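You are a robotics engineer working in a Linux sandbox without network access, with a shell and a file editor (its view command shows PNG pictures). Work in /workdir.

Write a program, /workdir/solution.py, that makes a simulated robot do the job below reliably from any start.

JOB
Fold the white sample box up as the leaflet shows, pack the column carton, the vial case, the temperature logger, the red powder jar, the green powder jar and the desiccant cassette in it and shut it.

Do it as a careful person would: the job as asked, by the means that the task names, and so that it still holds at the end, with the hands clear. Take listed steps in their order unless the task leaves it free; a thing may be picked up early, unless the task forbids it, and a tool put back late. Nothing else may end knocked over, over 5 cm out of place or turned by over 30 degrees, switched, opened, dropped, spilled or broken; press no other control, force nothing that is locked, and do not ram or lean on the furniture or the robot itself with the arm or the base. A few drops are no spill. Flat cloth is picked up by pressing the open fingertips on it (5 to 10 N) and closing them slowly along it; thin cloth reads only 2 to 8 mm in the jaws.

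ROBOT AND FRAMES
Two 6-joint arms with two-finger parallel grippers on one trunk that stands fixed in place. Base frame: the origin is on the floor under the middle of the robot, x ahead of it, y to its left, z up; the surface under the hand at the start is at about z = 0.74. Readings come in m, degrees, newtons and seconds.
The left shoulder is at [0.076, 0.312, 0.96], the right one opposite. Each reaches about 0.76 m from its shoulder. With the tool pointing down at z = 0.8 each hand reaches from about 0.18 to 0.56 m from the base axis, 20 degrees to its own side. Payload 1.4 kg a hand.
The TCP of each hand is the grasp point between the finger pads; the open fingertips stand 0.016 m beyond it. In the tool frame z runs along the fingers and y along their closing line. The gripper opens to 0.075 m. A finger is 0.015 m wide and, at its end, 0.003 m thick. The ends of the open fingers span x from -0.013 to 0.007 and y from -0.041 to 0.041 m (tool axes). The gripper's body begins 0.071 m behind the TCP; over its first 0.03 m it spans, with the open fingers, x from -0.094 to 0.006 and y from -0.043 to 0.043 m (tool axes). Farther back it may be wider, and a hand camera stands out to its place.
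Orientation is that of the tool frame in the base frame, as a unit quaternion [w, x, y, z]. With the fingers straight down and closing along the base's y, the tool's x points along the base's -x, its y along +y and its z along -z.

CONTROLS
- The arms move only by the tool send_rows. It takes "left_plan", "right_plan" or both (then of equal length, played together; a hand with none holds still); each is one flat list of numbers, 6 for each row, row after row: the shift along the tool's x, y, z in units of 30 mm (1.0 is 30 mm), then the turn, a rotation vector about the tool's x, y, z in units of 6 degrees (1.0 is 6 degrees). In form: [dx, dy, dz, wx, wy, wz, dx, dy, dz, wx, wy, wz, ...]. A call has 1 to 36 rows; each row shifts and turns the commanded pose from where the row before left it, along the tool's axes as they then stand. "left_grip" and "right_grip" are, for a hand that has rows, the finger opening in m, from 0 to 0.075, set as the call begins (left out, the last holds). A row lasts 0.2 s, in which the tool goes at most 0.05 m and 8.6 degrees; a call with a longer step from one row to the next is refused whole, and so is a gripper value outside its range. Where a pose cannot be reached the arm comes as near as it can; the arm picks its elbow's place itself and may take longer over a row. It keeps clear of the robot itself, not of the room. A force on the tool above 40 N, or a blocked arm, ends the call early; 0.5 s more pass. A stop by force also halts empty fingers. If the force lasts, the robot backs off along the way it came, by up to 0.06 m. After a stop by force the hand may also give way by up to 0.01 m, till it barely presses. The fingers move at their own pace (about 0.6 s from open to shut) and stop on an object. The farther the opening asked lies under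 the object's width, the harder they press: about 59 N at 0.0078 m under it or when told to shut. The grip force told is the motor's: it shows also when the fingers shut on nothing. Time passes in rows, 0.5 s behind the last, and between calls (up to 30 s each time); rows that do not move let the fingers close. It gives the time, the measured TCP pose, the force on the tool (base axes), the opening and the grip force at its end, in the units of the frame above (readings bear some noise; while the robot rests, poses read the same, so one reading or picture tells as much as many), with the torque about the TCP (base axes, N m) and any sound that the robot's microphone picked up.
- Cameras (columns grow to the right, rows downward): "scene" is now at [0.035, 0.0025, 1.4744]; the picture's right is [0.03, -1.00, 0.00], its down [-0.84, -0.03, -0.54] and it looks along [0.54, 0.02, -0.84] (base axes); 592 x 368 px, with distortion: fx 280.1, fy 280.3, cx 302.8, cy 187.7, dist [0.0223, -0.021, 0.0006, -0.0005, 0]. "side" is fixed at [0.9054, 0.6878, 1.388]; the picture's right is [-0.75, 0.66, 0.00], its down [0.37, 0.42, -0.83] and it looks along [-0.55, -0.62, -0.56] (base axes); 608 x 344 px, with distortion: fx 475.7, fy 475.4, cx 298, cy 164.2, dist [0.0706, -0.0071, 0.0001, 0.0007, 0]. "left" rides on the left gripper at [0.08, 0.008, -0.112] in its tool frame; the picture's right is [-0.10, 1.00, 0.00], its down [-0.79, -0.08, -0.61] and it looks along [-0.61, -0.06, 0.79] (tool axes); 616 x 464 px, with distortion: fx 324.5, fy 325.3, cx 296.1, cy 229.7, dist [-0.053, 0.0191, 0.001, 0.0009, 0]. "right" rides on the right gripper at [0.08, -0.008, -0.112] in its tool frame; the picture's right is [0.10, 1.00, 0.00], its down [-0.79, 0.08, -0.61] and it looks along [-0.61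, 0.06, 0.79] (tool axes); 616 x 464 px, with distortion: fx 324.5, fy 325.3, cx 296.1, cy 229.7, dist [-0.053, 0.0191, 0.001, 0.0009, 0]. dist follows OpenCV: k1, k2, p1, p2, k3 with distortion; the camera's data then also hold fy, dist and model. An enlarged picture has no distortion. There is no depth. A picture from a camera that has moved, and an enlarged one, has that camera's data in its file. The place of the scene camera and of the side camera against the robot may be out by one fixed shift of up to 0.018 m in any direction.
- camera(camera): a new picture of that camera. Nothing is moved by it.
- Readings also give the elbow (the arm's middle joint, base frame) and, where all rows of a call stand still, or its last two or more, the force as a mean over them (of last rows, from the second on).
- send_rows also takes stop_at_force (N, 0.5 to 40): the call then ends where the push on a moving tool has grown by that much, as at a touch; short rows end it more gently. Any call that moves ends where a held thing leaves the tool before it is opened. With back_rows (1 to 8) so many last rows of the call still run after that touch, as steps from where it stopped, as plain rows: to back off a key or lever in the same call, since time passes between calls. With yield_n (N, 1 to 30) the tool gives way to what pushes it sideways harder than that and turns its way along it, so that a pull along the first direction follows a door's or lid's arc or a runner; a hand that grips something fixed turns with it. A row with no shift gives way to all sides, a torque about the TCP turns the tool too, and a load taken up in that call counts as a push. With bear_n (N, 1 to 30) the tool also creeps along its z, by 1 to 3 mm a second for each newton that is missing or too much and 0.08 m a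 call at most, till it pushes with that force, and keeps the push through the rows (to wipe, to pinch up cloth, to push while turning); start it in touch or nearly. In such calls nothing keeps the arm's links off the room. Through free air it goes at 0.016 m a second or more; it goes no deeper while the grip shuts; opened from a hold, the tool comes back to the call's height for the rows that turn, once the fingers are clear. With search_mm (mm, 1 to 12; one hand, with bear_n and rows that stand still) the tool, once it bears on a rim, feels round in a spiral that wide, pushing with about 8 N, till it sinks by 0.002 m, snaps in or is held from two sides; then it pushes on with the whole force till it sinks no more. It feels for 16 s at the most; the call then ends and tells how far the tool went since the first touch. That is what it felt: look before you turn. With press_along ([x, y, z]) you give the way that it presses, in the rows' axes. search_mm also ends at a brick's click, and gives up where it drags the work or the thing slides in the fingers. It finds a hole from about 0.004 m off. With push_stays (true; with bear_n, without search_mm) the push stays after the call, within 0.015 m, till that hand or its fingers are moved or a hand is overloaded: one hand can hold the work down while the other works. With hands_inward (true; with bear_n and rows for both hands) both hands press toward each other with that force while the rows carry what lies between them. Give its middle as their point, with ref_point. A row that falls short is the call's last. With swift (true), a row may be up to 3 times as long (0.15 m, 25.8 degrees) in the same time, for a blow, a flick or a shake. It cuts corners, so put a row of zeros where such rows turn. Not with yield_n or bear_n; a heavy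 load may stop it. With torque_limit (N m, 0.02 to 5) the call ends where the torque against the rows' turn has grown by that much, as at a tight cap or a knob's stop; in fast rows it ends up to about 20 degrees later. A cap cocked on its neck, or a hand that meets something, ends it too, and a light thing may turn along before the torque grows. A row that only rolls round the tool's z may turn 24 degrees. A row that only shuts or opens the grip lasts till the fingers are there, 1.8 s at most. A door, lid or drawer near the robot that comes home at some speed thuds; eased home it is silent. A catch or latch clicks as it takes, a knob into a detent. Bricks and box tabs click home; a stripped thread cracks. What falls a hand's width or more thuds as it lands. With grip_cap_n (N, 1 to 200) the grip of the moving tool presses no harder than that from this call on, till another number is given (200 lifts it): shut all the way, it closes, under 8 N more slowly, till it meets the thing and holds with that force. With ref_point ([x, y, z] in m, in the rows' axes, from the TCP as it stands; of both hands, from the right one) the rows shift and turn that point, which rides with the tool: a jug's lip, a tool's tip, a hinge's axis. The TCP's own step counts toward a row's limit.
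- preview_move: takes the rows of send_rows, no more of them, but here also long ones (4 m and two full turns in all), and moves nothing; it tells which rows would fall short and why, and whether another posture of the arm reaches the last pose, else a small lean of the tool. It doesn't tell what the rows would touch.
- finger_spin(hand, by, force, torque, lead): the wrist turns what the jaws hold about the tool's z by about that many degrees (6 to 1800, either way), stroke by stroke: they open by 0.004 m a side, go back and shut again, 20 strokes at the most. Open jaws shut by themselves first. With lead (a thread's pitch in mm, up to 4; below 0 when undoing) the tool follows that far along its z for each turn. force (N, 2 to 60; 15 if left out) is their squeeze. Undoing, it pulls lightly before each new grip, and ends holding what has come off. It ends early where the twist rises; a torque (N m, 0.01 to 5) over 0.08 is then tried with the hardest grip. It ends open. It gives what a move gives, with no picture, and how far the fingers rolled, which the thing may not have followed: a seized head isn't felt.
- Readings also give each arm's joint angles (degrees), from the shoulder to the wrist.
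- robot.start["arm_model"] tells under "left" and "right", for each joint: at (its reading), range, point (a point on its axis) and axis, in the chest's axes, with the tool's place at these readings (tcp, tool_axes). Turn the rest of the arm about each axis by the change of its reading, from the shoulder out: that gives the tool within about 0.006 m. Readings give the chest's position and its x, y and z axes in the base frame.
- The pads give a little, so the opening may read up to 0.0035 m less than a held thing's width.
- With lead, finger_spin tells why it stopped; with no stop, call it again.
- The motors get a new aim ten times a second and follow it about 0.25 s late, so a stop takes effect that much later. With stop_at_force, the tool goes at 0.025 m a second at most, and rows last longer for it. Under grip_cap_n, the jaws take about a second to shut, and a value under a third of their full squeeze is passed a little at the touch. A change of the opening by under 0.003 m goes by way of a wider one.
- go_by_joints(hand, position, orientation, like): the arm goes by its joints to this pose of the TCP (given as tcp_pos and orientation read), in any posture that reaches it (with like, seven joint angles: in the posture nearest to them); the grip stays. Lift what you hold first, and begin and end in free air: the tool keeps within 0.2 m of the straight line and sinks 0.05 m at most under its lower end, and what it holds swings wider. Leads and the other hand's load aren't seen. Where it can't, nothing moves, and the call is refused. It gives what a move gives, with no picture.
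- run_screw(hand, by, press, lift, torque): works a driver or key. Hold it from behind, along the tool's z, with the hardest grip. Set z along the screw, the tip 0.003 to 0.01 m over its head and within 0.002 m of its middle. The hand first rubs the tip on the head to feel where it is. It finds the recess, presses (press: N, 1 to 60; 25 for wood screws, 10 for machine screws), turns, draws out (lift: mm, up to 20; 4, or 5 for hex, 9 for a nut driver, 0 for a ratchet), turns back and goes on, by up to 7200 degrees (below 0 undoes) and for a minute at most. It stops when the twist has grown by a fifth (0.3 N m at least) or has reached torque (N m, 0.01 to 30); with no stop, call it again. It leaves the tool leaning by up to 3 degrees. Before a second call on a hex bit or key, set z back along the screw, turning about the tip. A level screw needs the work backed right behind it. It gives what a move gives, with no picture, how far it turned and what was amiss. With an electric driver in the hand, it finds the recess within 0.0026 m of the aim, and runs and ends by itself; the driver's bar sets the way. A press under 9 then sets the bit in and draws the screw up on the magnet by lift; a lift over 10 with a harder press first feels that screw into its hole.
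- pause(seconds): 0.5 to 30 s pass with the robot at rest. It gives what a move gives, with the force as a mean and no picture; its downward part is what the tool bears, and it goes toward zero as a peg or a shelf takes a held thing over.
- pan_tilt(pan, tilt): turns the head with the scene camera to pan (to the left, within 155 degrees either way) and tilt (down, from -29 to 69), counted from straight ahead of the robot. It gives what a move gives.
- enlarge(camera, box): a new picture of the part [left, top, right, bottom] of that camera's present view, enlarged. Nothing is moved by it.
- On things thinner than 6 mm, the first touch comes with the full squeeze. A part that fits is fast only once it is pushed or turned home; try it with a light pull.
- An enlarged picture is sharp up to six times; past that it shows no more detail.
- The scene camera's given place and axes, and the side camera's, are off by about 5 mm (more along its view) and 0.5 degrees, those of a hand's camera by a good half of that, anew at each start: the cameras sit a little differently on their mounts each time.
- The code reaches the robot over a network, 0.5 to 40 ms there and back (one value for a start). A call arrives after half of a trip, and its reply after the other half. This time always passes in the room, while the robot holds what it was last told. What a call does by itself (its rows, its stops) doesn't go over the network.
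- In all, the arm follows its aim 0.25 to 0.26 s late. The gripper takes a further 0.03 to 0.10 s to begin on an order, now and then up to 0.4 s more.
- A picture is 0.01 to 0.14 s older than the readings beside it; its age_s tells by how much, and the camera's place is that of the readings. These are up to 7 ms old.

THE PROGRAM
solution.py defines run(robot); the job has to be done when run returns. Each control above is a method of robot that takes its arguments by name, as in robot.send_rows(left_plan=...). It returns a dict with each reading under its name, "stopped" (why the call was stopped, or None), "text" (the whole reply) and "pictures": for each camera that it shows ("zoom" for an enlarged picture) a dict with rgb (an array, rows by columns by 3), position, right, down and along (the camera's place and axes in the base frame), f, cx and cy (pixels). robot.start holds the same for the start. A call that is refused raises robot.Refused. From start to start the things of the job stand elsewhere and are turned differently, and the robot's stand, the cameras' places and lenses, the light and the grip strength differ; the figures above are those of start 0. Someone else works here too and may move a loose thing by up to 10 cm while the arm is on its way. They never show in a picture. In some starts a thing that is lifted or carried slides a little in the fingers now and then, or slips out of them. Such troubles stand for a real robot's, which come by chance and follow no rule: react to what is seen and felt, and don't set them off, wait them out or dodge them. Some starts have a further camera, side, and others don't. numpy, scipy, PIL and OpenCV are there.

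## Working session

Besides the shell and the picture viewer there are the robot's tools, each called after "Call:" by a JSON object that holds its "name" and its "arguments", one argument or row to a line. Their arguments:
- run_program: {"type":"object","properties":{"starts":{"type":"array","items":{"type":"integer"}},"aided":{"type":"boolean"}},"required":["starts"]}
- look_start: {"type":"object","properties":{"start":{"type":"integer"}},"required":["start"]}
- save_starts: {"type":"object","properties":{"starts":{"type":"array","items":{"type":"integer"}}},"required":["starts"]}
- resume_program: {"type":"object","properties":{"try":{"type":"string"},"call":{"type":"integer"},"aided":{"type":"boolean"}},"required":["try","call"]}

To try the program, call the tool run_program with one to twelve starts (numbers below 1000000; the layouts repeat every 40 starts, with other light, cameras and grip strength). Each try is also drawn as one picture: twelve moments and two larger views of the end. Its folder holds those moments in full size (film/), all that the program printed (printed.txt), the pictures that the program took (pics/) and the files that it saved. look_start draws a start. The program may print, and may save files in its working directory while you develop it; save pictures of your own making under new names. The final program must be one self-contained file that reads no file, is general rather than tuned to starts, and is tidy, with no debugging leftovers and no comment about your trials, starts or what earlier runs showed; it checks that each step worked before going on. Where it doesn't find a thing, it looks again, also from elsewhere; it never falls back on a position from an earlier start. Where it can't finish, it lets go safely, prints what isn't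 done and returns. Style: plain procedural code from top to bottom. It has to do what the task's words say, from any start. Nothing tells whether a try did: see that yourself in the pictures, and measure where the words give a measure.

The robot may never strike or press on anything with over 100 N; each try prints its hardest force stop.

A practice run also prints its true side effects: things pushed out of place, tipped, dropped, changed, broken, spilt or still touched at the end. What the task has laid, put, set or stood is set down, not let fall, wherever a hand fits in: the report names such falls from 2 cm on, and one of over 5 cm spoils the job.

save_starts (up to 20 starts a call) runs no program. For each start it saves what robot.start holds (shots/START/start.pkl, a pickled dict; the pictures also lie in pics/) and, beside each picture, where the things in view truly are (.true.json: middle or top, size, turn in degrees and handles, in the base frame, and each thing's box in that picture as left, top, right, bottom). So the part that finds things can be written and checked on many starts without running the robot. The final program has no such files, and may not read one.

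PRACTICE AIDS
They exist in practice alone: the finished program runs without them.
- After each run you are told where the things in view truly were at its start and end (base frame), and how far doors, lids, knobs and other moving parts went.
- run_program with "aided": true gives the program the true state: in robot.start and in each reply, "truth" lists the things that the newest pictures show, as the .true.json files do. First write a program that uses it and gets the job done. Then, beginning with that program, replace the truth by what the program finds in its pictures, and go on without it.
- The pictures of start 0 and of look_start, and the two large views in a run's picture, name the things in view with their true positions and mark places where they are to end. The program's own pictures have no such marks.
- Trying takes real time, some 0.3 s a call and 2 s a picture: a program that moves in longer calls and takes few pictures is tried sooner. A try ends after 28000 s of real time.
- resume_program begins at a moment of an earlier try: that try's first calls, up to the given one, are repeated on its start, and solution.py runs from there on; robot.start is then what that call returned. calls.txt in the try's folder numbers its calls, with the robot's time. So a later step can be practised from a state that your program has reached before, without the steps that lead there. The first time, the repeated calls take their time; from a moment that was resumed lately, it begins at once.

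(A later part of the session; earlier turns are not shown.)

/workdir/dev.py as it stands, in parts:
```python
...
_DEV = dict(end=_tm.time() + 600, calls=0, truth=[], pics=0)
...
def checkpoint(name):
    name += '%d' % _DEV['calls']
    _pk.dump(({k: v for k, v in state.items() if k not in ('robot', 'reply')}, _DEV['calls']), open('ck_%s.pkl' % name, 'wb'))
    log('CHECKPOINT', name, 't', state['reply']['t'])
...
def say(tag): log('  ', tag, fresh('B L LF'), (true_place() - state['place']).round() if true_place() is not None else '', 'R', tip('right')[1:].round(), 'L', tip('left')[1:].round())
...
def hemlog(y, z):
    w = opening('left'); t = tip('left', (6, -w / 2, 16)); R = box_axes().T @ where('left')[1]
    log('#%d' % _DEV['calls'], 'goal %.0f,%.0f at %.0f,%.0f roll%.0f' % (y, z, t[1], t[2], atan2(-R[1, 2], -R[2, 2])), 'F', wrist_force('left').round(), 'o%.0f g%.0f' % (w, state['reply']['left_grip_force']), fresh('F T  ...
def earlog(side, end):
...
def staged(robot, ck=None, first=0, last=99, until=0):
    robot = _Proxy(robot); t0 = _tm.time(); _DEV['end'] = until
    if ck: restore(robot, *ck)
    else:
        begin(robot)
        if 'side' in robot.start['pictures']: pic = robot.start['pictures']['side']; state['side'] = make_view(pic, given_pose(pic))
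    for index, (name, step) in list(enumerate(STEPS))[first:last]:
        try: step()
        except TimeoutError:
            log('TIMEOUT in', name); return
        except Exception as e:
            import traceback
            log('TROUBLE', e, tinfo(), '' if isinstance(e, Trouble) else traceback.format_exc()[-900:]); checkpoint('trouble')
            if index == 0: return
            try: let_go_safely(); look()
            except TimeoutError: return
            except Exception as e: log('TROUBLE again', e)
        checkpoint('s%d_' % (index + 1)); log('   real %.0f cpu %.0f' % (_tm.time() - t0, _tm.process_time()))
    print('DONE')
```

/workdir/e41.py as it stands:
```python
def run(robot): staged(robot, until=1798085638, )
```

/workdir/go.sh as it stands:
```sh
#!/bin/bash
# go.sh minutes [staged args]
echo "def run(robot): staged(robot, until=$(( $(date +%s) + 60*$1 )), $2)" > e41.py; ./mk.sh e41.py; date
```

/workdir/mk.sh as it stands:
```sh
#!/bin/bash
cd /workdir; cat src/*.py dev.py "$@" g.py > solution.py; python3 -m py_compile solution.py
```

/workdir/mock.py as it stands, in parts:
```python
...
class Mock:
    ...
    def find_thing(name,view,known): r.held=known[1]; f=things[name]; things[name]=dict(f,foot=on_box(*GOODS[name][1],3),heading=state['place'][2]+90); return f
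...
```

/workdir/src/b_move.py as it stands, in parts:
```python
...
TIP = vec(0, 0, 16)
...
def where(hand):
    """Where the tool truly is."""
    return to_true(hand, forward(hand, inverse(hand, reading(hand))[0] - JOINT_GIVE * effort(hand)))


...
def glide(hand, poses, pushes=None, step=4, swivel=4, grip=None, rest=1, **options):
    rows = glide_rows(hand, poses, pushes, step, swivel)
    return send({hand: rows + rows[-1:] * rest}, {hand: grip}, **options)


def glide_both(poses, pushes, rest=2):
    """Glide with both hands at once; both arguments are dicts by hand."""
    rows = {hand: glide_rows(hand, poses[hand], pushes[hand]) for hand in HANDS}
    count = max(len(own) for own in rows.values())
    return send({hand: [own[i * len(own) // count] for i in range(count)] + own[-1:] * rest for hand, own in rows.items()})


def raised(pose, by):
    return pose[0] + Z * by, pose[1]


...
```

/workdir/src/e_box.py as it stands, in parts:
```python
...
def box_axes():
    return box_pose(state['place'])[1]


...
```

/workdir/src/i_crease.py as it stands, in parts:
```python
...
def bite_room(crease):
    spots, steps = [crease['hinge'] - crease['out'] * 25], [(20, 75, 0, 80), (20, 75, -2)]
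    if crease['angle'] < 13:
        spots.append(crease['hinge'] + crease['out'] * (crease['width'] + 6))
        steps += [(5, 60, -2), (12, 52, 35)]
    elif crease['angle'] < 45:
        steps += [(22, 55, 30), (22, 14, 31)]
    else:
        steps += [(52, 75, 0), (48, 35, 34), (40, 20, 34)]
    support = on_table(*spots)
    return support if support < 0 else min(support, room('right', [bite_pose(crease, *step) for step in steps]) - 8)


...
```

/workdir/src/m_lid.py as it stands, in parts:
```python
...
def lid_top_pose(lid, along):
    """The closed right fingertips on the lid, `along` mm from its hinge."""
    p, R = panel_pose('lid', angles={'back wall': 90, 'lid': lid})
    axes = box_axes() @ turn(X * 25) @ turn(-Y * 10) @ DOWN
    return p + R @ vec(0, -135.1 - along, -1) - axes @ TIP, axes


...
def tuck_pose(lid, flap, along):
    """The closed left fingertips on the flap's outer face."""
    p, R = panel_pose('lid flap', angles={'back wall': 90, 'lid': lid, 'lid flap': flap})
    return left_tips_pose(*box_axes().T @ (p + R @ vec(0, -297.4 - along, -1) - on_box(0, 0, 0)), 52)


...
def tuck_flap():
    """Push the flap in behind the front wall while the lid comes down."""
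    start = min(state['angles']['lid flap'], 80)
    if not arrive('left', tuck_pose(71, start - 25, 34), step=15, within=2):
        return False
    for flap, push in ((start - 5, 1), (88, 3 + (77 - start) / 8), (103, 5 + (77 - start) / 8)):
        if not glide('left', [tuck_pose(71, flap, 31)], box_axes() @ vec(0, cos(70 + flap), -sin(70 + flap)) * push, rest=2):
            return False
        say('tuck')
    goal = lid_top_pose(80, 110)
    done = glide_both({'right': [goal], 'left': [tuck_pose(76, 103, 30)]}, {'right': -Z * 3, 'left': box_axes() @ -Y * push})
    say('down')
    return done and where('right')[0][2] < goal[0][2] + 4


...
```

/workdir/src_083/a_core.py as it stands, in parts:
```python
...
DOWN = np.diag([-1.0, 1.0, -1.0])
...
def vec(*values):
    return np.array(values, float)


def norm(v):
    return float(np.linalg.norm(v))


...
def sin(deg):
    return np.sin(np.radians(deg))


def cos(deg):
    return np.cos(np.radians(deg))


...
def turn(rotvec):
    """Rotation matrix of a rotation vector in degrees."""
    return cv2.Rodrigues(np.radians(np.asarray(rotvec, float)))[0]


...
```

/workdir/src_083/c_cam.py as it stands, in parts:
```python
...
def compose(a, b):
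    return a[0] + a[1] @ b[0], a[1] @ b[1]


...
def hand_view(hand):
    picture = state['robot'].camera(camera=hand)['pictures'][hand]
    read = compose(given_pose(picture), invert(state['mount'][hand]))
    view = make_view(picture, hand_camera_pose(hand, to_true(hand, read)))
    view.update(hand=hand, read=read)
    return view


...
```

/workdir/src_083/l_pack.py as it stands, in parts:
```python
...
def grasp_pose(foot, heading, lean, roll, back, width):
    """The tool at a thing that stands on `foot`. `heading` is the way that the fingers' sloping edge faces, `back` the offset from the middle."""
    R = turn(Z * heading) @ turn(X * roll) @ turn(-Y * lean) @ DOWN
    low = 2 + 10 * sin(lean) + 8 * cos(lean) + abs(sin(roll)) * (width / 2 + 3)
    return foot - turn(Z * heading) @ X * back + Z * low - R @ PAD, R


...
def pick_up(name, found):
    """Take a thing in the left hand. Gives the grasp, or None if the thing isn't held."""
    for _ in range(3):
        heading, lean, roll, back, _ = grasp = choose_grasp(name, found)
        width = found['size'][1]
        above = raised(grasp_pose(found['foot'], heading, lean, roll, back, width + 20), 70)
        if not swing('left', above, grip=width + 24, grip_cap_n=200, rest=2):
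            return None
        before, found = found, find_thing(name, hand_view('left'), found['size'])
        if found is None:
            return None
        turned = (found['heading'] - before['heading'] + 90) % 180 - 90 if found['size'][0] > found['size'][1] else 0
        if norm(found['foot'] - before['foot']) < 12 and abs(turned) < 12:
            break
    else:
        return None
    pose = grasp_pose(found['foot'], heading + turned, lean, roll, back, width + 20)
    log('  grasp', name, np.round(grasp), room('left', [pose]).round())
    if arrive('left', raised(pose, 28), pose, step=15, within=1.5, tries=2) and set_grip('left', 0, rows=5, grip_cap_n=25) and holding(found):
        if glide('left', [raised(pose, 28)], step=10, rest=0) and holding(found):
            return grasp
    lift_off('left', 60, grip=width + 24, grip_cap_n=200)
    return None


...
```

```bash
cd /workdir && cat > ed.py <<'E'
def sub(f,a,b,n=1):
    f=f if '/' in f or f in('dev.py','mock.py') else 'src/'+f
    t=open(f).read(); assert t.count(a)>=1,(f,a); assert n==0 or t.count(a)==n,(f,a,t.count(a)); open(f,'w').write(t.replace(a,b))
E
python3 - <<'E'
from ed import sub
sub('i_crease.py',"[crease['hinge'] - crease['out'] * 25], [","[crease['hinge'] - crease['out'] * 12], [")
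sub('m_lid.py','''    for flap, push in ((start - 5, 1), (88, 3 + (77 - start) / 8), (103, 5 + (77 - start) / 8)):
        if not glide('left', [tuck_pose(71, flap, 31)], box_axes() @ vec(0, cos(70 + flap), -sin(70 + flap)) * push, rest=2):
            return False
        say('tuck')
    goal = lid_top_pose(80, 110)
    done = glide_both({'right': [goal], 'left': [tuck_pose(76, 103, 30)]}, {'right': -Z * 3, 'left': box_axes() @ -Y * push})
''','''    push = 1
    for flap in (start - 5, 88, 104, 104, 104, 104):
        pose, way = tuck_pose(71, flap, 31), box_axes() @ vec(0, cos(70 + flap), -sin(70 + flap))
        if not glide('left', [pose], way * push, rest=2):
            return False
        short = (compose(pose, (TIP, DOWN))[0] - compose(where('left'), (TIP, DOWN))[0]) @ way
        say('tuck %.1f %.1f' % (push, short))
        if flap > 100 and short < 1.5:
            break
        push += 2 if flap < 100 else min(0.5 + 0.3 * short, 2)
    goal = lid_top_pose(80, 110)
    done = glide_both({'right': [goal], 'left': [tuck_pose(76, 103, 30)]}, {'right': -Z * 3, 'left': box_axes() @ -Y * push})
''')
sub('m_lid.py',"(compose(pose, (TIP, DOWN))[0] - compose(where('left'), (TIP, DOWN))[0]) @ way","(fingertips(pose) - fingertips(where('left'))) @ way")
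sub('b_move.py','''def raised(pose, by):''','''def fingertips(pose):
    return pose[0] + pose[1] @ TIP


def raised(pose, by):''')
sub('l_pack.py','''        before, found = found, find_thing(name, hand_view('left'), found['size'])
        if found is None:
            return None
        turned = (found['heading'] - before['heading'] + 90) % 180 - 90 if found['size'][0] > found['size'][1] else 0
        if norm(found['foot'] - before['foot']) < 12 and abs(turned) < 12:
            break
    else:
        return None
    pose = grasp_pose(found['foot'], heading + turned, lean, roll, back, width + 20)
''','''        seen = find_thing(name, hand_view('left'), found['size'])
        if seen is None:
            return None
        turned = (seen['heading'] - found['heading'] + 90) % 180 - 90 if found['size'][0] > found['size'][1] else 0
        along, across, _ = turn(-Z * heading) @ (seen['foot'] - found['foot'])
        if abs(along) < 14 and abs(across) < 8 and abs(turned) < 10:
            break
        found = seen
    else:
        return None
    pose = grasp_pose(found['foot'] + turn(Z * heading) @ vec(along / 4, across / 2, 0), heading + turned / 2, lean, roll, back, width + 20)
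''')
sub('dev.py',"'goal %.0f,%.0f at %.0f,%.0f roll%.0f' % (y, z, t[1], t[2],","'goal %.0f,%.0f at %.0f,%.0f,%.0f roll%.0f' % (y, z, t[0], t[1], t[2],")
sub('dev.py','''    name += '%d' % _DEV['calls']
''','''    if name == 'front':
        _DEV['hems'] = _DEV.get('hems', 0) + 1
        if _DEV['hems'] > 4: raise TimeoutError()
    name += '%d' % _DEV['calls']
''')
sub('dev.py','''            if index == 0: return
''','''            if index in (0, 1, 3): return
''')
E
python3 mock.py "((17,252),(6,300))"; sed -n 1,60p src/l_pack.py | grep -n "hand_view"
```

```text
17 the side walls sim 219 cpu 2 [ 380. -200.   -8.] 1
17 the ears sim 100 cpu 1 [ 380. -200.   -8.] 1
17 the front wall sim 261 cpu 2 [ 380. -200.   -8.] 1
17 the lid's wings and flap sim 270 cpu 3 [ 368. -200.    8.] 2
17 the back wall sim 71 cpu 1 [ 368. -116.    0.] 3
17 packing sim 152 cpu 1 [ 368. -116.    0.] 3
17 shutting the lid sim 51 cpu 0 [ 368. -116.    0.] 3
6 the side walls sim 240 cpu 7 [ 392. -284.    8.] 2
6 the ears sim 119 cpu 9 [ 416. -256.    0.] 3
6 the front wall sim 277 cpu 2 [ 380. -200.   -8.] 4
6 the lid's wings and flap sim 297 cpu 10 [ 392. -144.    0.] 6
6 the back wall sim 70 cpu 1 [ 368. -116.    0.] 7
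6 packing sim 150 cpu 1 [ 368. -116.    0.] 7
6 shutting the lid sim 51 cpu 0 [ 368. -116.    0.] 7
54:        seen = find_thing(name, hand_view('left'), found['size'])
```

```bash
cd /workdir && ./go.sh 68 ''
```

```text
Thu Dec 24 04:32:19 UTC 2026
```

Call:
{"name": "run_program", "arguments": {
  "starts": [0,2,4,7,10,12,13,14,15,16,18,19],
  "aided": true
}}

```text
start 0: the program ran to its end; ended at 1441 s after 710 calls; force stops 2, the hardest at 40 N; side effects: none; picture: runs/084_start0/film.png
truly, at the start (base frame, m): white sample box middle [0.489, -0.189, 0.741], turned 173.0 degrees; column carton middle [0.602, 0.15, 0.754], turned -91.0 degrees; white sample box inside top [0.489, -0.191, 0.743], turned 173.0 degrees; vial case middle [0.535, 0.197, 0.754], turned -100.0 degrees; temperature logger middle [0.528, 0.103, 0.752], turned -14.0 degrees; red powder jar middle [0.463, 0.209, 0.754], turned -94.0 degrees; green powder jar middle [0.457, 0.11, 0.754], turned -94.0 degrees; desiccant cassette middle [0.402, 0.163, 0.753], turned -99.0 degrees; white sample box right side middle [0.365, -0.173, 0.741], turned to 0.0 degrees (shut 90.0, open 0.0); white sample box right front ear middle [0.379, -0.061, 0.741], turned to -0.0 degrees (shut 90.0, open 0.0); white sample box right back ear middle [0.351, -0.282, 0.741], turned to 0.0 degrees (shut 90.0, open 0.0); white sample box front wall middle [0.504, -0.079, 0.741], turned to -0.0 degrees (shut 90.0, open 0.0); white sample box wall top middle [0.507, -0.052, 0.741], turned to -0.0 degrees (shut 90.0, open 0.0); white sample box inner wall middle [0.511, -0.025, 0.741], turned to -0.0 degrees (shut 90.0, open 0.0); white sample box back wall middle [0.475,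 -0.299, 0.741], turned to -0.0 degrees (shut 90.0, open 0.0); white sample box right lid wing middle [0.346, -0.392, 0.741], turned to 0.0 degrees (shut 90.0, open 0.0)
truly, at the end (base frame, m): white sample box middle [0.386, -0.123, 0.741], turned 178.0 degrees; column carton middle [0.451, -0.136, 0.753], turned -93.0 degrees; white sample box inside top [0.386, -0.125, 0.743], turned 178.0 degrees; vial case middle [0.4, -0.166, 0.753], turned -92.0 degrees; temperature logger middle [0.408, -0.089, 0.751], turned -92.0 degrees; red powder jar middle [0.34, -0.174, 0.753], turned -96.0 degrees; green powder jar middle [0.327, -0.129, 0.753], turned -96.0 degrees; desiccant cassette middle [0.367, -0.088, 0.752], turned -93.0 degrees; white sample box right back ear middle [0.308, -0.204, 0.766], turned to 89.4 degrees (shut 90.0, open 0.0); white sample box back wall middle [0.383, -0.211, 0.766], turned to 87.5 degrees (shut 90.0, open 0.0); white sample box left back ear middle [0.458, -0.21, 0.766], turned to 89.4 degrees (shut 90.0, open 0.0); white sample box lid middle [0.386, -0.131, 0.786], turned to 94.7 degrees (shut 90.0, open 0.0); white sample box right lid wing middle [0.29, -0.125, 0.768], turned to 92.0 degrees (shut 90.0, open 0.0); white sample box right side middle [0.284, -0.12, 0.766], turned to 89.7 degrees (shut 90.0, open 0.0)
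truly, parts that move: white sample box right side turns from 90 (shut) to 0 (open) degrees: 0 at the start, 0 to 144.1 on the way, 89.7 at the end; white sample box right front ear turns from 90 (shut) to 0 (open) degrees: -0 at the start, -22.1 to 146.6 on the way, 89.6 at the end; white sample box right back ear turns from 90 (shut) to 0 (open) degrees: 0 at the start, -22.1 to 147.8 on the way, 89.4 at the end; white sample box front wall turns from 90 (shut) to 0 (open) degrees: -0 at the start, -0.2 to 91.3 on the way, 89.4 at the end; white sample box wall top turns from 90 (shut) to 0 (open) degrees: -0 at the start, -0.1 to 97 on the way, 94.3 at the end; white sample box inner wall turns from 90 (shut) to 0 (open) degrees: -0 at the start, -0.1 to 108.3 on the way, 84.9 at the end; white sample box back wall turns from 90 (shut) to 0 (open) degrees: -0 at the start, -0.2 to 90.5 on the way, 87.5 at the end; white sample box right lid wing turns from 90 (shut) to 0 (open) degrees: 0 at the start, 0 to 157.7 on the way, 92 at the end
DONE

start 2: the program ran to its end; ended at 1209 s after 600 calls; force stops 0; side effects: none; picture: runs/084_start2/film.png
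truly, at the start (base frame, m): white sample box middle [0.322, -0.243, 0.741], turned 164.0 degrees; column carton middle [0.437, 0.1, 0.754], turned -89.0 degrees; white sample box inside top [0.322, -0.244, 0.743], turned 164.0 degrees; vial case middle [0.369, 0.144, 0.754], turned -98.0 degrees; temperature logger middle [0.366, 0.05, 0.752], turned -12.0 degrees; red powder jar middle [0.297, 0.155, 0.754], turned -92.0 degrees; green powder jar middle [0.294, 0.055, 0.754], turned -92.0 degrees; desiccant cassette middle [0.238, 0.107, 0.753], turned -97.0 degrees; white sample box wall top middle [0.36, -0.11, 0.741], turned to -0.0 degrees (shut 90.0, open 0.0); white sample box front wall middle [0.352, -0.136, 0.741], turned to -0.0 degrees (shut 90.0, open 0.0); white sample box inner wall middle [0.367, -0.084, 0.741], turned to -0.0 degrees (shut 90.0, open 0.0); white sample box right front ear middle [0.232, -0.1, 0.741], turned to -0.0 degrees (shut 90.0, open 0.0); white sample box right side middle [0.201, -0.208, 0.741], turned to 0.0 degrees (shut 90.0, open 0.0); white sample box left front ear middle [0.474, -0.169, 0.741], turned to -0.0 degrees (shut 90.0, open 0.0); steel sample tray middle [0.338, 0.103, 0.746], turned -92.0 degrees; white sample box left side middle [0.443, -0.277, 0.741], turned to 0.0 degrees (shut 90.0, open 0.0)
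truly, at the end (base frame, m): white sample box middle [0.361, -0.123, 0.741], turned 179.0 degrees; column carton middle [0.425, -0.132, 0.753], turned -91.0 degrees; white sample box inside top [0.361, -0.124, 0.743], turned 179.0 degrees; vial case middle [0.377, -0.163, 0.753], turned -91.0 degrees; temperature logger middle [0.382, -0.088, 0.751], turned -91.0 degrees; red powder jar middle [0.316, -0.174, 0.753], turned -94.0 degrees; green powder jar middle [0.301, -0.128, 0.753], turned -94.0 degrees; desiccant cassette middle [0.341, -0.086, 0.752], turned -91.0 degrees; folded teal scrub top middle [0.369, 0.586, 0.769], turned -89.0 degrees; white sample box right back ear middle [0.284, -0.205, 0.766], turned to 89.4 degrees (shut 90.0, open 0.0); white sample box back wall middle [0.359, -0.21, 0.766], turned to 87.5 degrees (shut 90.0, open 0.0); folded teal scrub top middle [0.386, 0.591, 0.749], turned -91.0 degrees; white sample box left back ear middle [0.434, -0.207, 0.766], turned to 89.4 degrees (shut 90.0, open 0.0); white sample box lid middle [0.361, -0.13, 0.787], turned to 94.0 degrees (shut 90.0, open 0.0); white spill cloth middle [0.539, 0.308, 0.758], its own corners [[0.612, 0.327, 0.743], [0.494, 0.267, 0.743], [0.415, 0.373, 0.743], [0.655, 0.371, 0.743]], 45% lying open; white sample box right lid wing middle [0.265, -0.125, 0.769], turned to 93.8 degrees (shut 90.0, open 0.0)
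truly, parts that move: white sample box wall top turns from 90 (shut) to 0 (open) degrees: -0 at the start, -0 to 90.2 on the way, 88.2 at the end; white sample box front wall turns from 90 (shut) to 0 (open) degrees: -0 at the start, -0.3 to 90.6 on the way, 89.4 at the end; white sample box inner wall turns from 90 (shut) to 0 (open) degrees: -0 at the start, -0.1 to 126.4 on the way, 90.9 at the end; white sample box right front ear turns from 90 (shut) to 0 (open) degrees: -0 at the start, -45.2 to 143.2 on the way, 89.6 at the end; white sample box right side turns from 90 (shut) to 0 (open) degrees: 0 at the start, 0 to 150.8 on the way, 89.6 at the end; white sample box left front ear turns from 90 (shut) to 0 (open) degrees: -0 at the start, -22.9 to 145.6 on the way, 89.6 at the end; white sample box left side turns from 90 (shut) to 0 (open) degrees: 0 at the start, 0 to 144.1 on the way, 89.1 at the end; white sample box back wall turns from 90 (shut) to 0 (open) degrees: -0 at the start, -1.5 to 87.5 on the way, 87.5 at the end
DONE

start 4: the program ran to its end; ended at 1487 s after 726 calls; force stops 1, the hardest at 40 N; side effects: none; picture: runs/084_start4/film.png
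truly, at the start (base frame, m): white sample box middle [0.511, -0.155, 0.741], turned -172.0 degrees; column carton middle [0.575, 0.173, 0.754], turned -81.0 degrees; white sample box inside top [0.511, -0.157, 0.743], turned -172.0 degrees; vial case middle [0.501, 0.207, 0.754], turned -90.0 degrees; temperature logger middle [0.511, 0.114, 0.752], turned -4.0 degrees; red powder jar middle [0.428, 0.208, 0.754], turned -84.0 degrees; green powder jar middle [0.439, 0.108, 0.754], turned -84.0 degrees; desiccant cassette middle [0.376, 0.152, 0.753], turned -89.0 degrees; steel sample tray middle [0.475, 0.162, 0.746], turned -84.0 degrees; white sample box right front ear middle [0.37, -0.062, 0.741], turned to -0.0 degrees (shut 90.0, open 0.0); white sample box right side middle [0.386, -0.173, 0.741], turned to 0.0 degrees (shut 90.0, open 0.0); white sample box inner wall middle [0.487, 0.008, 0.741], turned to -0.0 degrees (shut 90.0, open 0.0); white sample box wall top middle [0.491, -0.018, 0.741], turned to -0.0 degrees (shut 90.0, open 0.0); white sample box front wall middle [0.495, -0.046, 0.741], turned to -0.0 degrees (shut 90.0, open 0.0); white sample box right back ear middle [0.402, -0.282, 0.741], turned to 0.0 degrees (shut 90.0, open 0.0); white sample box left front ear middle [0.619, -0.026, 0.741], turned to -0.0 degrees (shut 90.0, open 0.0)
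truly, at the end (base frame, m): white sample box middle [0.358, -0.121, 0.741], turned -180.0 degrees; column carton middle [0.426, -0.129, 0.753], turned -90.0 degrees; white sample box inside top [0.358, -0.123, 0.743], turned -180.0 degrees; vial case middle [0.376, -0.165, 0.753], turned -91.0 degrees; temperature logger middle [0.382, -0.088, 0.751], turned -91.0 degrees; red powder jar middle [0.317, -0.176, 0.753], turned -84.0 degrees; green powder jar middle [0.299, -0.128, 0.753], turned -84.0 degrees; desiccant cassette middle [0.338, -0.084, 0.752], turned -91.0 degrees; white sample box right back ear middle [0.284, -0.205, 0.766], turned to 89.4 degrees (shut 90.0, open 0.0); white sample box back wall middle [0.359, -0.209, 0.766], turned to 88.0 degrees (shut 90.0, open 0.0); white sample box left back ear middle [0.434, -0.204, 0.766], turned to 89.4 degrees (shut 90.0, open 0.0); white sample box lid middle [0.358, -0.128, 0.786], turned to 94.3 degrees (shut 90.0, open 0.0); white sample box right lid wing middle [0.261, -0.126, 0.768], turned to 88.9 degrees (shut 90.0, open 0.0); white sample box right side middle [0.257, -0.122, 0.766], turned to 89.6 degrees (shut 90.0, open 0.0)
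truly, parts that move: white sample box right front ear turns from 90 (shut) to 0 (open) degrees: -0 at the start, -32.1 to 146.7 on the way, 89.6 at the end; white sample box right side turns from 90 (shut) to 0 (open) degrees: 0 at the start, 0 to 147.8 on the way, 89.6 at the end; white sample box inner wall turns from 90 (shut) to 0 (open) degrees: -0 at the start, -0.2 to 125 on the way, 91.4 at the end; white sample box wall top turns from 90 (shut) to 0 (open) degrees: -0 at the start, -0 to 89.9 on the way, 87.7 at the end; white sample box front wall turns from 90 (shut) to 0 (open) degrees: -0 at the start, -0.4 to 90.6 on the way, 89.4 at the end; white sample box right back ear turns from 90 (shut) to 0 (open) degrees: 0 at the start, -32 to 148 on the way, 89.4 at the end; white sample box left front ear turns from 90 (shut) to 0 (open) degrees: -0 at the start, -25.7 to 147 on the way, 89.6 at the end; white sample box right lid wing turns from 90 (shut) to 0 (open) degrees: 0 at the start, 0 to 152.2 on the way, 88.9 at the end
DONE

start 7: the program ran to its end; ended at 834 s after 430 calls; force stops 0; side effects: none; picture: runs/084_start7/film.png
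truly, at the start (base frame, m): white sample box middle [0.436, -0.177, 0.741], turned -169.0 degrees; column carton middle [0.554, 0.166, 0.754], turned -84.0 degrees; white sample box inside top [0.436, -0.179, 0.743], turned -169.0 degrees; vial case middle [0.482, 0.204, 0.754], turned -93.0 degrees; temperature logger middle [0.487, 0.11, 0.752], turned -7.0 degrees; red powder jar middle [0.409, 0.208, 0.754], turned -87.0 degrees; green powder jar middle [0.415, 0.109, 0.754], turned -87.0 degrees; desiccant cassette middle [0.354, 0.155, 0.753], turned -92.0 degrees; white sample box right front ear middle [0.291, -0.09, 0.741], turned to -0.0 degrees (shut 90.0, open 0.0); white sample box right side middle [0.312, -0.201, 0.741], turned to 0.0 degrees (shut 90.0, open 0.0); white sample box front wall middle [0.415, -0.068, 0.741], turned to -0.0 degrees (shut 90.0, open 0.0); steel sample tray middle [0.454, 0.161, 0.746], turned -87.0 degrees; white sample box wall top middle [0.41, -0.041, 0.741], turned to -0.0 degrees (shut 90.0, open 0.0); white sample box inner wall middle [0.405, -0.015, 0.741], turned to -0.0 degrees (shut 90.0, open 0.0); white sample box right back ear middle [0.333, -0.309, 0.741], turned to 0.0 degrees (shut 90.0, open 0.0); white sample box back wall middle [0.456, -0.286, 0.741], turned to -0.0 degrees (shut 90.0, open 0.0)
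truly, at the end (base frame, m): white sample box middle [0.391, -0.2, 0.742], turned 179.0 degrees; column carton middle [0.554, 0.166, 0.754], turned -84.0 degrees; white sample box inside top [0.391, -0.202, 0.743], turned 179.0 degrees; vial case middle [0.482, 0.204, 0.754], turned -93.0 degrees; temperature logger middle [0.487, 0.11, 0.752], turned -7.0 degrees; red powder jar middle [0.409, 0.208, 0.754], turned -87.0 degrees; green powder jar middle [0.415, 0.109, 0.754], turned -87.0 degrees; desiccant cassette middle [0.354, 0.155, 0.753], turned -92.0 degrees; white sample box right lid wing middle [0.273, -0.419, 0.742], turned to 0.0 degrees (shut 90.0, open 0.0); white sample box lid middle [0.389, -0.417, 0.741], turned to 0.0 degrees (shut 90.0, open 0.0); white sample box right back ear middle [0.312, -0.285, 0.768], turned to 85.2 degrees (shut 90.0, open 0.0); white sample box lid flap middle [0.388, -0.518, 0.742], turned to 0.0 degrees (shut 90.0, open 0.0); white sample box back wall middle [0.39, -0.311, 0.742], turned to -0.0 degrees (shut 90.0, open 0.0); white sample box left back ear middle [0.467, -0.287, 0.768], turned to 85.4 degrees (shut 90.0, open 0.0); white sample box left lid wing middle [0.504, -0.421, 0.742], turned to 0.1 degrees (shut 90.0, open 0.0); white sample box right side middle [0.287, -0.199, 0.766], turned to 83.3 degrees (shut 90.0, open 0.0)
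truly, parts that move: white sample box right front ear turns from 90 (shut) to 0 (open) degrees: -0 at the start, -21.4 to 144.8 on the way, 84.3 at the end; white sample box right side turns from 90 (shut) to 0 (open) degrees: 0 at the start, 0 to 143.9 on the way, 83.3 at the end; white sample box front wall turns from 90 (shut) to 0 (open) degrees: -0 at the start, -0.3 to 92.7 on the way, 52 at the end; white sample box wall top turns from 90 (shut) to 0 (open) degrees: -0 at the start, -0 to 15.6 on the way, 5.2 at the end; white sample box inner wall turns from 90 (shut) to 0 (open) degrees: -0 at the start, -0.3 to 123.6 on the way, 70.1 at the end; white sample box right back ear turns from 90 (shut) to 0 (open) degrees: 0 at the start, -21.4 to 147.9 on the way, 85.2 at the end; white sample box back wall turns from 90 (shut) to 0 (open) degrees: -0 at the start, -0.2 to 0.2 on the way, -0 at the end; white sample box right lid wing turns from 90 (shut) to 0 (open) degrees: 0 at the start, 0 to 0 on the way, 0 at the end

start 10: the program ran to its end; ended at 1293 s after 652 calls; force stops 1, the hardest at 40 N; side effects: none; picture: runs/084_start10/film.png
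truly, at the start (base frame, m): white sample box middle [0.456, -0.221, 0.741], turned 170.0 degrees; column carton middle [0.529, 0.105, 0.754], turned -84.0 degrees; white sample box inside top [0.456, -0.223, 0.743], turned 170.0 degrees; vial case middle [0.457, 0.143, 0.754], turned -93.0 degrees; temperature logger middle [0.462, 0.049, 0.752], turned -7.0 degrees; red powder jar middle [0.385, 0.147, 0.754], turned -87.0 degrees; green powder jar middle [0.39, 0.047, 0.754], turned -87.0 degrees; desiccant cassette middle [0.33, 0.093, 0.753], turned -92.0 degrees; white sample box right side middle [0.332, -0.199, 0.741], turned to 0.0 degrees (shut 90.0, open 0.0); white sample box right front ear middle [0.353, -0.088, 0.741], turned to -0.0 degrees (shut 90.0, open 0.0); white sample box right back ear middle [0.313, -0.307, 0.741], turned to 0.0 degrees (shut 90.0, open 0.0); white sample box front wall middle [0.476, -0.112, 0.741], turned to -0.0 degrees (shut 90.0, open 0.0); folded teal scrub top middle [0.469, 0.586, 0.769], turned -89.0 degrees; white sample box wall top middle [0.481, -0.086, 0.741], turned to -0.0 degrees (shut 90.0, open 0.0); white sample box inner wall middle [0.486, -0.059, 0.741], turned to -0.0 degrees (shut 90.0, open 0.0); white sample box back wall middle [0.436, -0.33, 0.741], turned to -0.0 degrees (shut 90.0, open 0.0)
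truly, at the end (base frame, m): white sample box middle [0.355, -0.148, 0.741], turned 179.0 degrees; column carton middle [0.425, -0.156, 0.753], turned -91.0 degrees; white sample box inside top [0.355, -0.15, 0.743], turned 179.0 degrees; vial case middle [0.373, -0.19, 0.753], turned -92.0 degrees; temperature logger middle [0.38, -0.118, 0.751], turned -91.0 degrees; red powder jar middle [0.315, -0.2, 0.753], turned -85.0 degrees; green powder jar middle [0.296, -0.152, 0.753], turned -88.0 degrees; desiccant cassette middle [0.334, -0.111, 0.752], turned -91.0 degrees; white sample box right back ear middle [0.279, -0.23, 0.766], turned to 89.4 degrees (shut 90.0, open 0.0); white sample box back wall middle [0.353, -0.236, 0.766], turned to 87.2 degrees (shut 90.0, open 0.0); white sample box left back ear middle [0.428, -0.233, 0.766], turned to 89.4 degrees (shut 90.0, open 0.0); white sample box lid middle [0.355, -0.155, 0.792], turned to 91.2 degrees (shut 90.0, open 0.0); white sample box right lid wing middle [0.258, -0.15, 0.773], turned to 92.4 degrees (shut 90.0, open 0.0); folded teal scrub top middle [0.469, 0.586, 0.769], turned -89.0 degrees; white sample box right side middle [0.253, -0.146, 0.766], turned to 89.6 degrees (shut 90.0, open 0.0); folded teal scrub top middle [0.486, 0.591, 0.749], turned -91.0 degrees
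truly, parts that move: white sample box right side turns from 90 (shut) to 0 (open) degrees: 0 at the start, 0 to 144 on the way, 89.6 at the end; white sample box right front ear turns from 90 (shut) to 0 (open) degrees: -0 at the start, -21.8 to 146.3 on the way, 89.6 at the end; white sample box right back ear turns from 90 (shut) to 0 (open) degrees: 0 at the start, -21.7 to 147.9 on the way, 89.4 at the end; white sample box front wall turns from 90 (shut) to 0 (open) degrees: -0 at the start, -0.2 to 90.6 on the way, 89.4 at the end; white sample box wall top turns from 90 (shut) to 0 (open) degrees: -0 at the start, -0 to 89.2 on the way, 87.3 at the end; white sample box inner wall turns from 90 (shut) to 0 (open) degrees: -0 at the start, -0.3 to 124.5 on the way, 91.8 at the end; white sample box back wall turns from 90 (shut) to 0 (open) degrees: -0 at the start, -1.6 to 90.5 on the way, 87.2 at the end; white sample box right lid wing turns from 90 (shut) to 0 (open) degrees: 0 at the start, 0 to 158.1 on the way, 92.4 at the end
DONE

start 12: the program ran to its end; ended at 1247 s after 617 calls; force stops 0; side effects: none; picture: runs/084_start12/film.png
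truly, at the start (base frame, m): white sample box middle [0.387, -0.058, 0.741], turned 147.0 degrees; column carton middle [0.48, 0.268, 0.754], turned -84.0 degrees; white sample box inside top [0.386, -0.06, 0.743], turned 147.0 degrees; vial case middle [0.408, 0.306, 0.754], turned -93.0 degrees; temperature logger middle [0.413, 0.212, 0.752], turned -7.0 degrees; red powder jar middle [0.336, 0.31, 0.754], turned -87.0 degrees; green powder jar middle [0.341, 0.21, 0.754], turned -87.0 degrees; desiccant cassette middle [0.281, 0.257, 0.753], turned -92.0 degrees; white sample box right side middle [0.282, 0.01, 0.741], turned to 0.0 degrees (shut 90.0, open 0.0); white sample box right back ear middle [0.222, -0.082, 0.741], turned to 0.0 degrees (shut 90.0, open 0.0); steel sample tray middle [0.381, 0.262, 0.746], turned -87.0 degrees; white sample box back wall middle [0.326, -0.151, 0.741], turned to -0.0 degrees (shut 90.0, open 0.0); white sample box right front ear middle [0.343, 0.105, 0.741], turned to -0.0 degrees (shut 90.0, open 0.0); white sample box right lid wing middle [0.17, -0.179, 0.741], turned to 0.0 degrees (shut 90.0, open 0.0); white sample box front wall middle [0.447, 0.035, 0.741], turned to -0.0 degrees (shut 90.0, open 0.0); white sample box lid middle [0.269, -0.239, 0.741], turned to -0.0 degrees (shut 90.0, open 0.0)
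truly, at the end (base frame, m): white sample box middle [0.396, -0.078, 0.741], turned 179.0 degrees; column carton middle [0.46, -0.088, 0.753], turned -90.0 degrees; white sample box inside top [0.396, -0.079, 0.743], turned 179.0 degrees; vial case middle [0.412, -0.123, 0.753], turned -92.0 degrees; temperature logger middle [0.42, -0.044, 0.751], turned -92.0 degrees; red powder jar middle [0.35, -0.128, 0.753], turned -88.0 degrees; green powder jar middle [0.337, -0.081, 0.753], turned -89.0 degrees; desiccant cassette middle [0.374, -0.046, 0.752], turned -90.0 degrees; steel sample tray middle [0.38, 0.262, 0.746], turned -87.0 degrees; white sample box right back ear middle [0.319, -0.159, 0.766], turned to 89.6 degrees (shut 90.0, open 0.0); white sample box back wall middle [0.394, -0.165, 0.766], turned to 87.5 degrees (shut 90.0, open 0.0); white sample box left back ear middle [0.469, -0.163, 0.766], turned to 89.6 degrees (shut 90.0, open 0.0)
truly, parts that move: white sample box right side turns from 90 (shut) to 0 (open) degrees: 0 at the start, 0 to 145.4 on the way, 89.6 at the end; white sample box right back ear turns from 90 (shut) to 0 (open) degrees: 0 at the start, -25.5 to 146.4 on the way, 89.6 at the end; white sample box back wall turns from 90 (shut) to 0 (open) degrees: -0 at the start, -1.6 to 90.5 on the way, 87.5 at the end; white sample box right front ear turns from 90 (shut) to 0 (open) degrees: -0 at the start, -25.6 to 146.8 on the way, 89.6 at the end; white sample box right lid wing turns from 90 (shut) to 0 (open) degrees: 0 at the start, 0 to 161.1 on the way, 93.9 at the end; white sample box front wall turns from 90 (shut) to 0 (open) degrees: -0 at the start, -0.2 to 92.4 on the way, 89.4 at the end; white sample box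 lid turns from 90 (shut) to 0 (open) degrees: -0 at the start, -0.7 to 94.6 on the way, 94.6 at the end; white sample box left lid wing turns from 90 (shut) to 0 (open) degrees: 0 at the start, 0 to 155.8 on the way, 91 at the end
DONE

start 13: the program ran to its end; ended at 1574 s after 805 calls; force stops 9, the hardest at 40 N; side effects: none; picture: runs/084_start13/film.png
truly, at the start (base frame, m): white sample box middle [0.339, -0.26, 0.741], turned 161.0 degrees; column carton middle [0.426, 0.048, 0.754], turned -92.0 degrees; white sample box inside top [0.339, -0.262, 0.743], turned 161.0 degrees; vial case middle [0.36, 0.096, 0.754], turned -101.0 degrees; temperature logger middle [0.352, 0.003, 0.752], turned -15.0 degrees; red powder jar middle [0.289, 0.111, 0.754], turned -95.0 degrees; green powder jar middle [0.28, 0.011, 0.754], turned -95.0 degrees; desiccant cassette middle [0.227, 0.066, 0.753], turned -100.0 degrees; white sample box front wall middle [0.375, -0.155, 0.741], turned to -0.0 degrees (shut 90.0, open 0.0); white sample box wall top middle [0.384, -0.129, 0.741], turned to -0.0 degrees (shut 90.0, open 0.0); white sample box inner wall middle [0.393, -0.104, 0.741], turned to -0.0 degrees (shut 90.0, open 0.0); white sample box right front ear middle [0.257, -0.113, 0.741], turned to -0.0 degrees (shut 90.0, open 0.0); white sample box right side middle [0.221, -0.219, 0.741], turned to 0.0 degrees (shut 90.0, open 0.0); white sample box left front ear middle [0.495, -0.194, 0.741], turned to -0.0 degrees (shut 90.0, open 0.0); folded teal scrub top middle [0.369, 0.536, 0.769], turned -89.0 degrees; white sample box left side middle [0.458, -0.301, 0.741], turned to 0.0 degrees (shut 90.0, open 0.0)
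truly, at the end (base frame, m): white sample box middle [0.321, -0.177, 0.741], turned -172.0 degrees; column carton middle [0.388, -0.175, 0.753], turned -82.0 degrees; white sample box inside top [0.321, -0.179, 0.743], turned -172.0 degrees; vial case middle [0.341, -0.217, 0.753], turned -82.0 degrees; temperature logger middle [0.338, -0.136, 0.751], turned -82.0 degrees; red powder jar middle [0.284, -0.235, 0.753], turned -88.0 degrees; green powder jar middle [0.263, -0.189, 0.753], turned -89.0 degrees; desiccant cassette middle [0.227, 0.066, 0.753], turned -100.0 degrees; white sample box right back ear middle [0.258, -0.27, 0.766], turned to 89.4 degrees (shut 90.0, open 0.0); white sample box back wall middle [0.333, -0.264, 0.766], turned to 87.5 degrees (shut 90.0, open 0.0); folded teal scrub top middle [0.369, 0.536, 0.769], turned -89.0 degrees; white sample box left back ear middle [0.406, -0.25, 0.766], turned to 89.4 degrees (shut 90.0, open 0.0); white sample box lid middle [0.322, -0.184, 0.787], turned to 94.2 degrees (shut 90.0, open 0.0); folded teal scrub top middle [0.386, 0.541, 0.749], turned -91.0 degrees; white sample box right lid wing middle [0.227, -0.194, 0.768], turned to 93.6 degrees (shut 90.0, open 0.0); white sample box right side middle [0.22, -0.191, 0.766], turned to 89.6 degrees (shut 90.0, open 0.0)
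truly, parts that move: white sample box front wall turns from 90 (shut) to 0 (open) degrees: -0 at the start, -0.3 to 93 on the way, 89.4 at the end; white sample box wall top turns from 90 (shut) to 0 (open) degrees: -0 at the start, -0.1 to 88.2 on the way, 86.5 at the end; white sample box inner wall turns from 90 (shut) to 0 (open) degrees: -0 at the start, -0.1 to 131.6 on the way, 92.6 at the end; white sample box right front ear turns from 90 (shut) to 0 (open) degrees: -0 at the start, -41.8 to 143.9 on the way, 89.6 at the end; white sample box right side turns from 90 (shut) to 0 (open) degrees: 0 at the start, 0 to 150 on the way, 89.6 at the end; white sample box left front ear turns from 90 (shut) to 0 (open) degrees: -0 at the start, -6.4 to 144.1 on the way, 89.6 at the end; white sample box left side turns from 90 (shut) to 0 (open) degrees: 0 at the start, 0 to 138.8 on the way, 89 at the end; white sample box back wall turns from 90 (shut) to 0 (open) degrees: -0 at the start, -2.2 to 90.5 on the way, 87.5 at the end
DONE

start 14: the program ran to its end; ended at 1467 s after 731 calls; force stops 4, the hardest at 40 N; side effects: none; picture: runs/084_start14/film.png
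truly, at the start (base frame, m): white sample box middle [0.446, -0.108, 0.741], turned 179.0 degrees; column carton middle [0.551, 0.2, 0.754], turned -90.0 degrees; white sample box inside top [0.446, -0.109, 0.743], turned 179.0 degrees; vial case middle [0.483, 0.246, 0.754], turned -99.0 degrees; temperature logger middle [0.478, 0.152, 0.752], turned -13.0 degrees; red powder jar middle [0.411, 0.258, 0.754], turned -93.0 degrees; green powder jar middle [0.406, 0.158, 0.754], turned -93.0 degrees; desiccant cassette middle [0.351, 0.211, 0.753], turned -98.0 degrees; white sample box right front ear middle [0.323, 0.007, 0.741], turned to -0.0 degrees (shut 90.0, open 0.0); white sample box right side middle [0.32, -0.105, 0.741], turned to 0.0 degrees (shut 90.0, open 0.0); white sample box front wall middle [0.448, 0.003, 0.741], turned to -0.0 degrees (shut 90.0, open 0.0); white sample box right back ear middle [0.318, -0.215, 0.741], turned to 0.0 degrees (shut 90.0, open 0.0); white sample box wall top middle [0.449, 0.031, 0.741], turned to -0.0 degrees (shut 90.0, open 0.0); white sample box inner wall middle [0.449, 0.057, 0.741], turned to -0.0 degrees (shut 90.0, open 0.0); steel sample tray middle [0.451, 0.206, 0.746], turned -93.0 degrees; white sample box back wall middle [0.444, -0.218, 0.741], turned to -0.0 degrees (shut 90.0, open 0.0)
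truly, at the end (base frame, m): white sample box middle [0.402, 0.011, 0.741], turned 178.0 degrees; column carton middle [0.466, 0.0, 0.753], turned -90.0 degrees; white sample box inside top [0.402, 0.009, 0.743], turned 178.0 degrees; vial case middle [0.413, -0.031, 0.753], turned -92.0 degrees; temperature logger middle [0.429, 0.047, 0.751], turned -94.0 degrees; red powder jar middle [0.355, -0.039, 0.753], turned -95.0 degrees; green powder jar middle [0.343, 0.008, 0.753], turned -94.0 degrees; desiccant cassette middle [0.381, 0.046, 0.752], turned -93.0 degrees; steel sample tray middle [0.454, 0.225, 0.746], turned -91.0 degrees
truly, parts that move: white sample box right front ear turns from 90 (shut) to 0 (open) degrees: -0 at the start, -39.2 to 146.3 on the way, 89.6 at the end; white sample box right side turns from 90 (shut) to 0 (open) degrees: 0 at the start, 0 to 149.4 on the way, 89.6 at the end; white sample box front wall turns from 90 (shut) to 0 (open) degrees: -0 at the start, -0.2 to 92.4 on the way, 89.4 at the end; white sample box right back ear turns from 90 (shut) to 0 (open) degrees: 0 at the start, -39.2 to 148.4 on the way, 86.4 at the end; white sample box wall top turns from 90 (shut) to 0 (open) degrees: -0 at the start, -0.1 to 89.7 on the way, 87.3 at the end; white sample box inner wall turns from 90 (shut) to 0 (open) degrees: -0 at the start, -0.3 to 125.3 on the way, 91.9 at the end; white sample box back wall turns from 90 (shut) to 0 (open) degrees: -0 at the start, -1.6 to 90.5 on the way, 90.5 at the end; white sample box right lid wing turns from 90 (shut) to 0 (open) degrees: 0 at the start, 0 to 159.9 on the way, 93.2 at the end
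DONE

start 15: the program ran to its end; ended at 1621 s after 780 calls; force stops 1, the hardest at 40 N; side effects: none; picture: runs/084_start15/film.png
truly, at the start (base frame, m): white sample box middle [0.47, -0.282, 0.741], turned -163.0 degrees; column carton middle [0.583, 0.062, 0.754], turned -87.0 degrees; white sample box inside top [0.471, -0.283, 0.743], turned -163.0 degrees; vial case middle [0.513, 0.104, 0.754], turned -96.0 degrees; temperature logger middle [0.513, 0.01, 0.752], turned -10.0 degrees; red powder jar middle [0.441, 0.112, 0.754], turned -90.0 degrees; green powder jar middle [0.441, 0.012, 0.754], turned -90.0 degrees; desiccant cassette middle [0.383, 0.061, 0.753], turned -95.0 degrees; white sample box right front ear middle [0.317, -0.212, 0.741], turned to -0.0 degrees (shut 90.0, open 0.0); white sample box inner wall middle [0.421, -0.124, 0.741], turned to -0.0 degrees (shut 90.0, open 0.0); white sample box wall top middle [0.429, -0.15, 0.741], turned to -0.0 degrees (shut 90.0, open 0.0); white sample box front wall middle [0.437, -0.176, 0.741], turned to -0.0 degrees (shut 90.0, open 0.0); folded teal scrub top middle [0.519, 0.536, 0.769], turned -89.0 degrees; folded teal scrub top middle [0.536, 0.541, 0.749], turned -91.0 degrees; white sample box right side middle [0.35, -0.319, 0.741], turned to 0.0 degrees (shut 90.0, open 0.0); white sample box left front ear middle [0.557, -0.137, 0.741], turned to -0.0 degrees (shut 90.0, open 0.0)
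truly, at the end (base frame, m): white sample box middle [0.356, -0.169, 0.741], turned -179.0 degrees; column carton middle [0.426, -0.178, 0.753], turned -91.0 degrees; white sample box inside top [0.356, -0.171, 0.743], turned -179.0 degrees; vial case middle [0.372, -0.193, 0.753], turned -89.0 degrees; temperature logger middle [0.38, -0.132, 0.761], turned -89.0 degrees; red powder jar middle [0.525, 0.099, 0.754], turned -59.0 degrees; green powder jar middle [0.441, 0.011, 0.754], turned -90.0 degrees; desiccant cassette middle [0.383, 0.061, 0.753], turned -95.0 degrees; white sample box right lid wing middle [0.265, -0.391, 0.76], turned to 93.4 degrees (shut 90.0, open 0.0); white sample box lid middle [0.361, -0.386, 0.741], turned to -0.0 degrees (shut 90.0, open 0.0); white sample box lid flap middle [0.363, -0.485, 0.748], turned to 20.1 degrees (shut 90.0, open 0.0); white sample box right back ear middle [0.284, -0.257, 0.766], turned to 84.9 degrees (shut 90.0, open 0.0); white sample box left lid wing middle [0.457, -0.387, 0.76], turned to 91.6 degrees (shut 90.0, open 0.0); white sample box back wall middle [0.359, -0.28, 0.741], turned to 0.0 degrees (shut 90.0, open 0.0); white sample box left back ear middle [0.433, -0.253, 0.766], turned to 85.0 degrees (shut 90.0, open 0.0); white sample box right side middle [0.255, -0.172, 0.766], turned to 89.7 degrees (shut 90.0, open 0.0)
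truly, parts that move: white sample box right front ear turns from 90 (shut) to 0 (open) degrees: -0 at the start, -19.6 to 145.9 on the way, 89.6 at the end; white sample box inner wall turns from 90 (shut) to 0 (open) degrees: -0 at the start, -0.9 to 108.9 on the way, 86.1 at the end; white sample box wall top turns from 90 (shut) to 0 (open) degrees: -0 at the start, -0 to 106.1 on the way, 93 at the end; white sample box front wall turns from 90 (shut) to 0 (open) degrees: -0 at the start, -0.3 to 90.8 on the way, 89.4 at the end; white sample box right side turns from 90 (shut) to 0 (open) degrees: 0 at the start, 0 to 143.2 on the way, 89.7 at the end; white sample box left front ear turns from 90 (shut) to 0 (open) degrees: -0 at the start, -16.7 to 147.4 on the way, 89.6 at the end; white sample box right back ear turns from 90 (shut) to 0 (open) degrees: 0 at the start, -19.6 to 148 on the way, 84.9 at the end; white sample box right lid wing turns from 90 (shut) to 0 (open) degrees: 0 at the start, 0 to 159.7 on the way, 93.4 at the end
DONE

start 16: the program ran to its end; ended at 1304 s after 663 calls; force stops 3, the hardest at 40 N; side effects: none; picture: runs/084_start16/film.png
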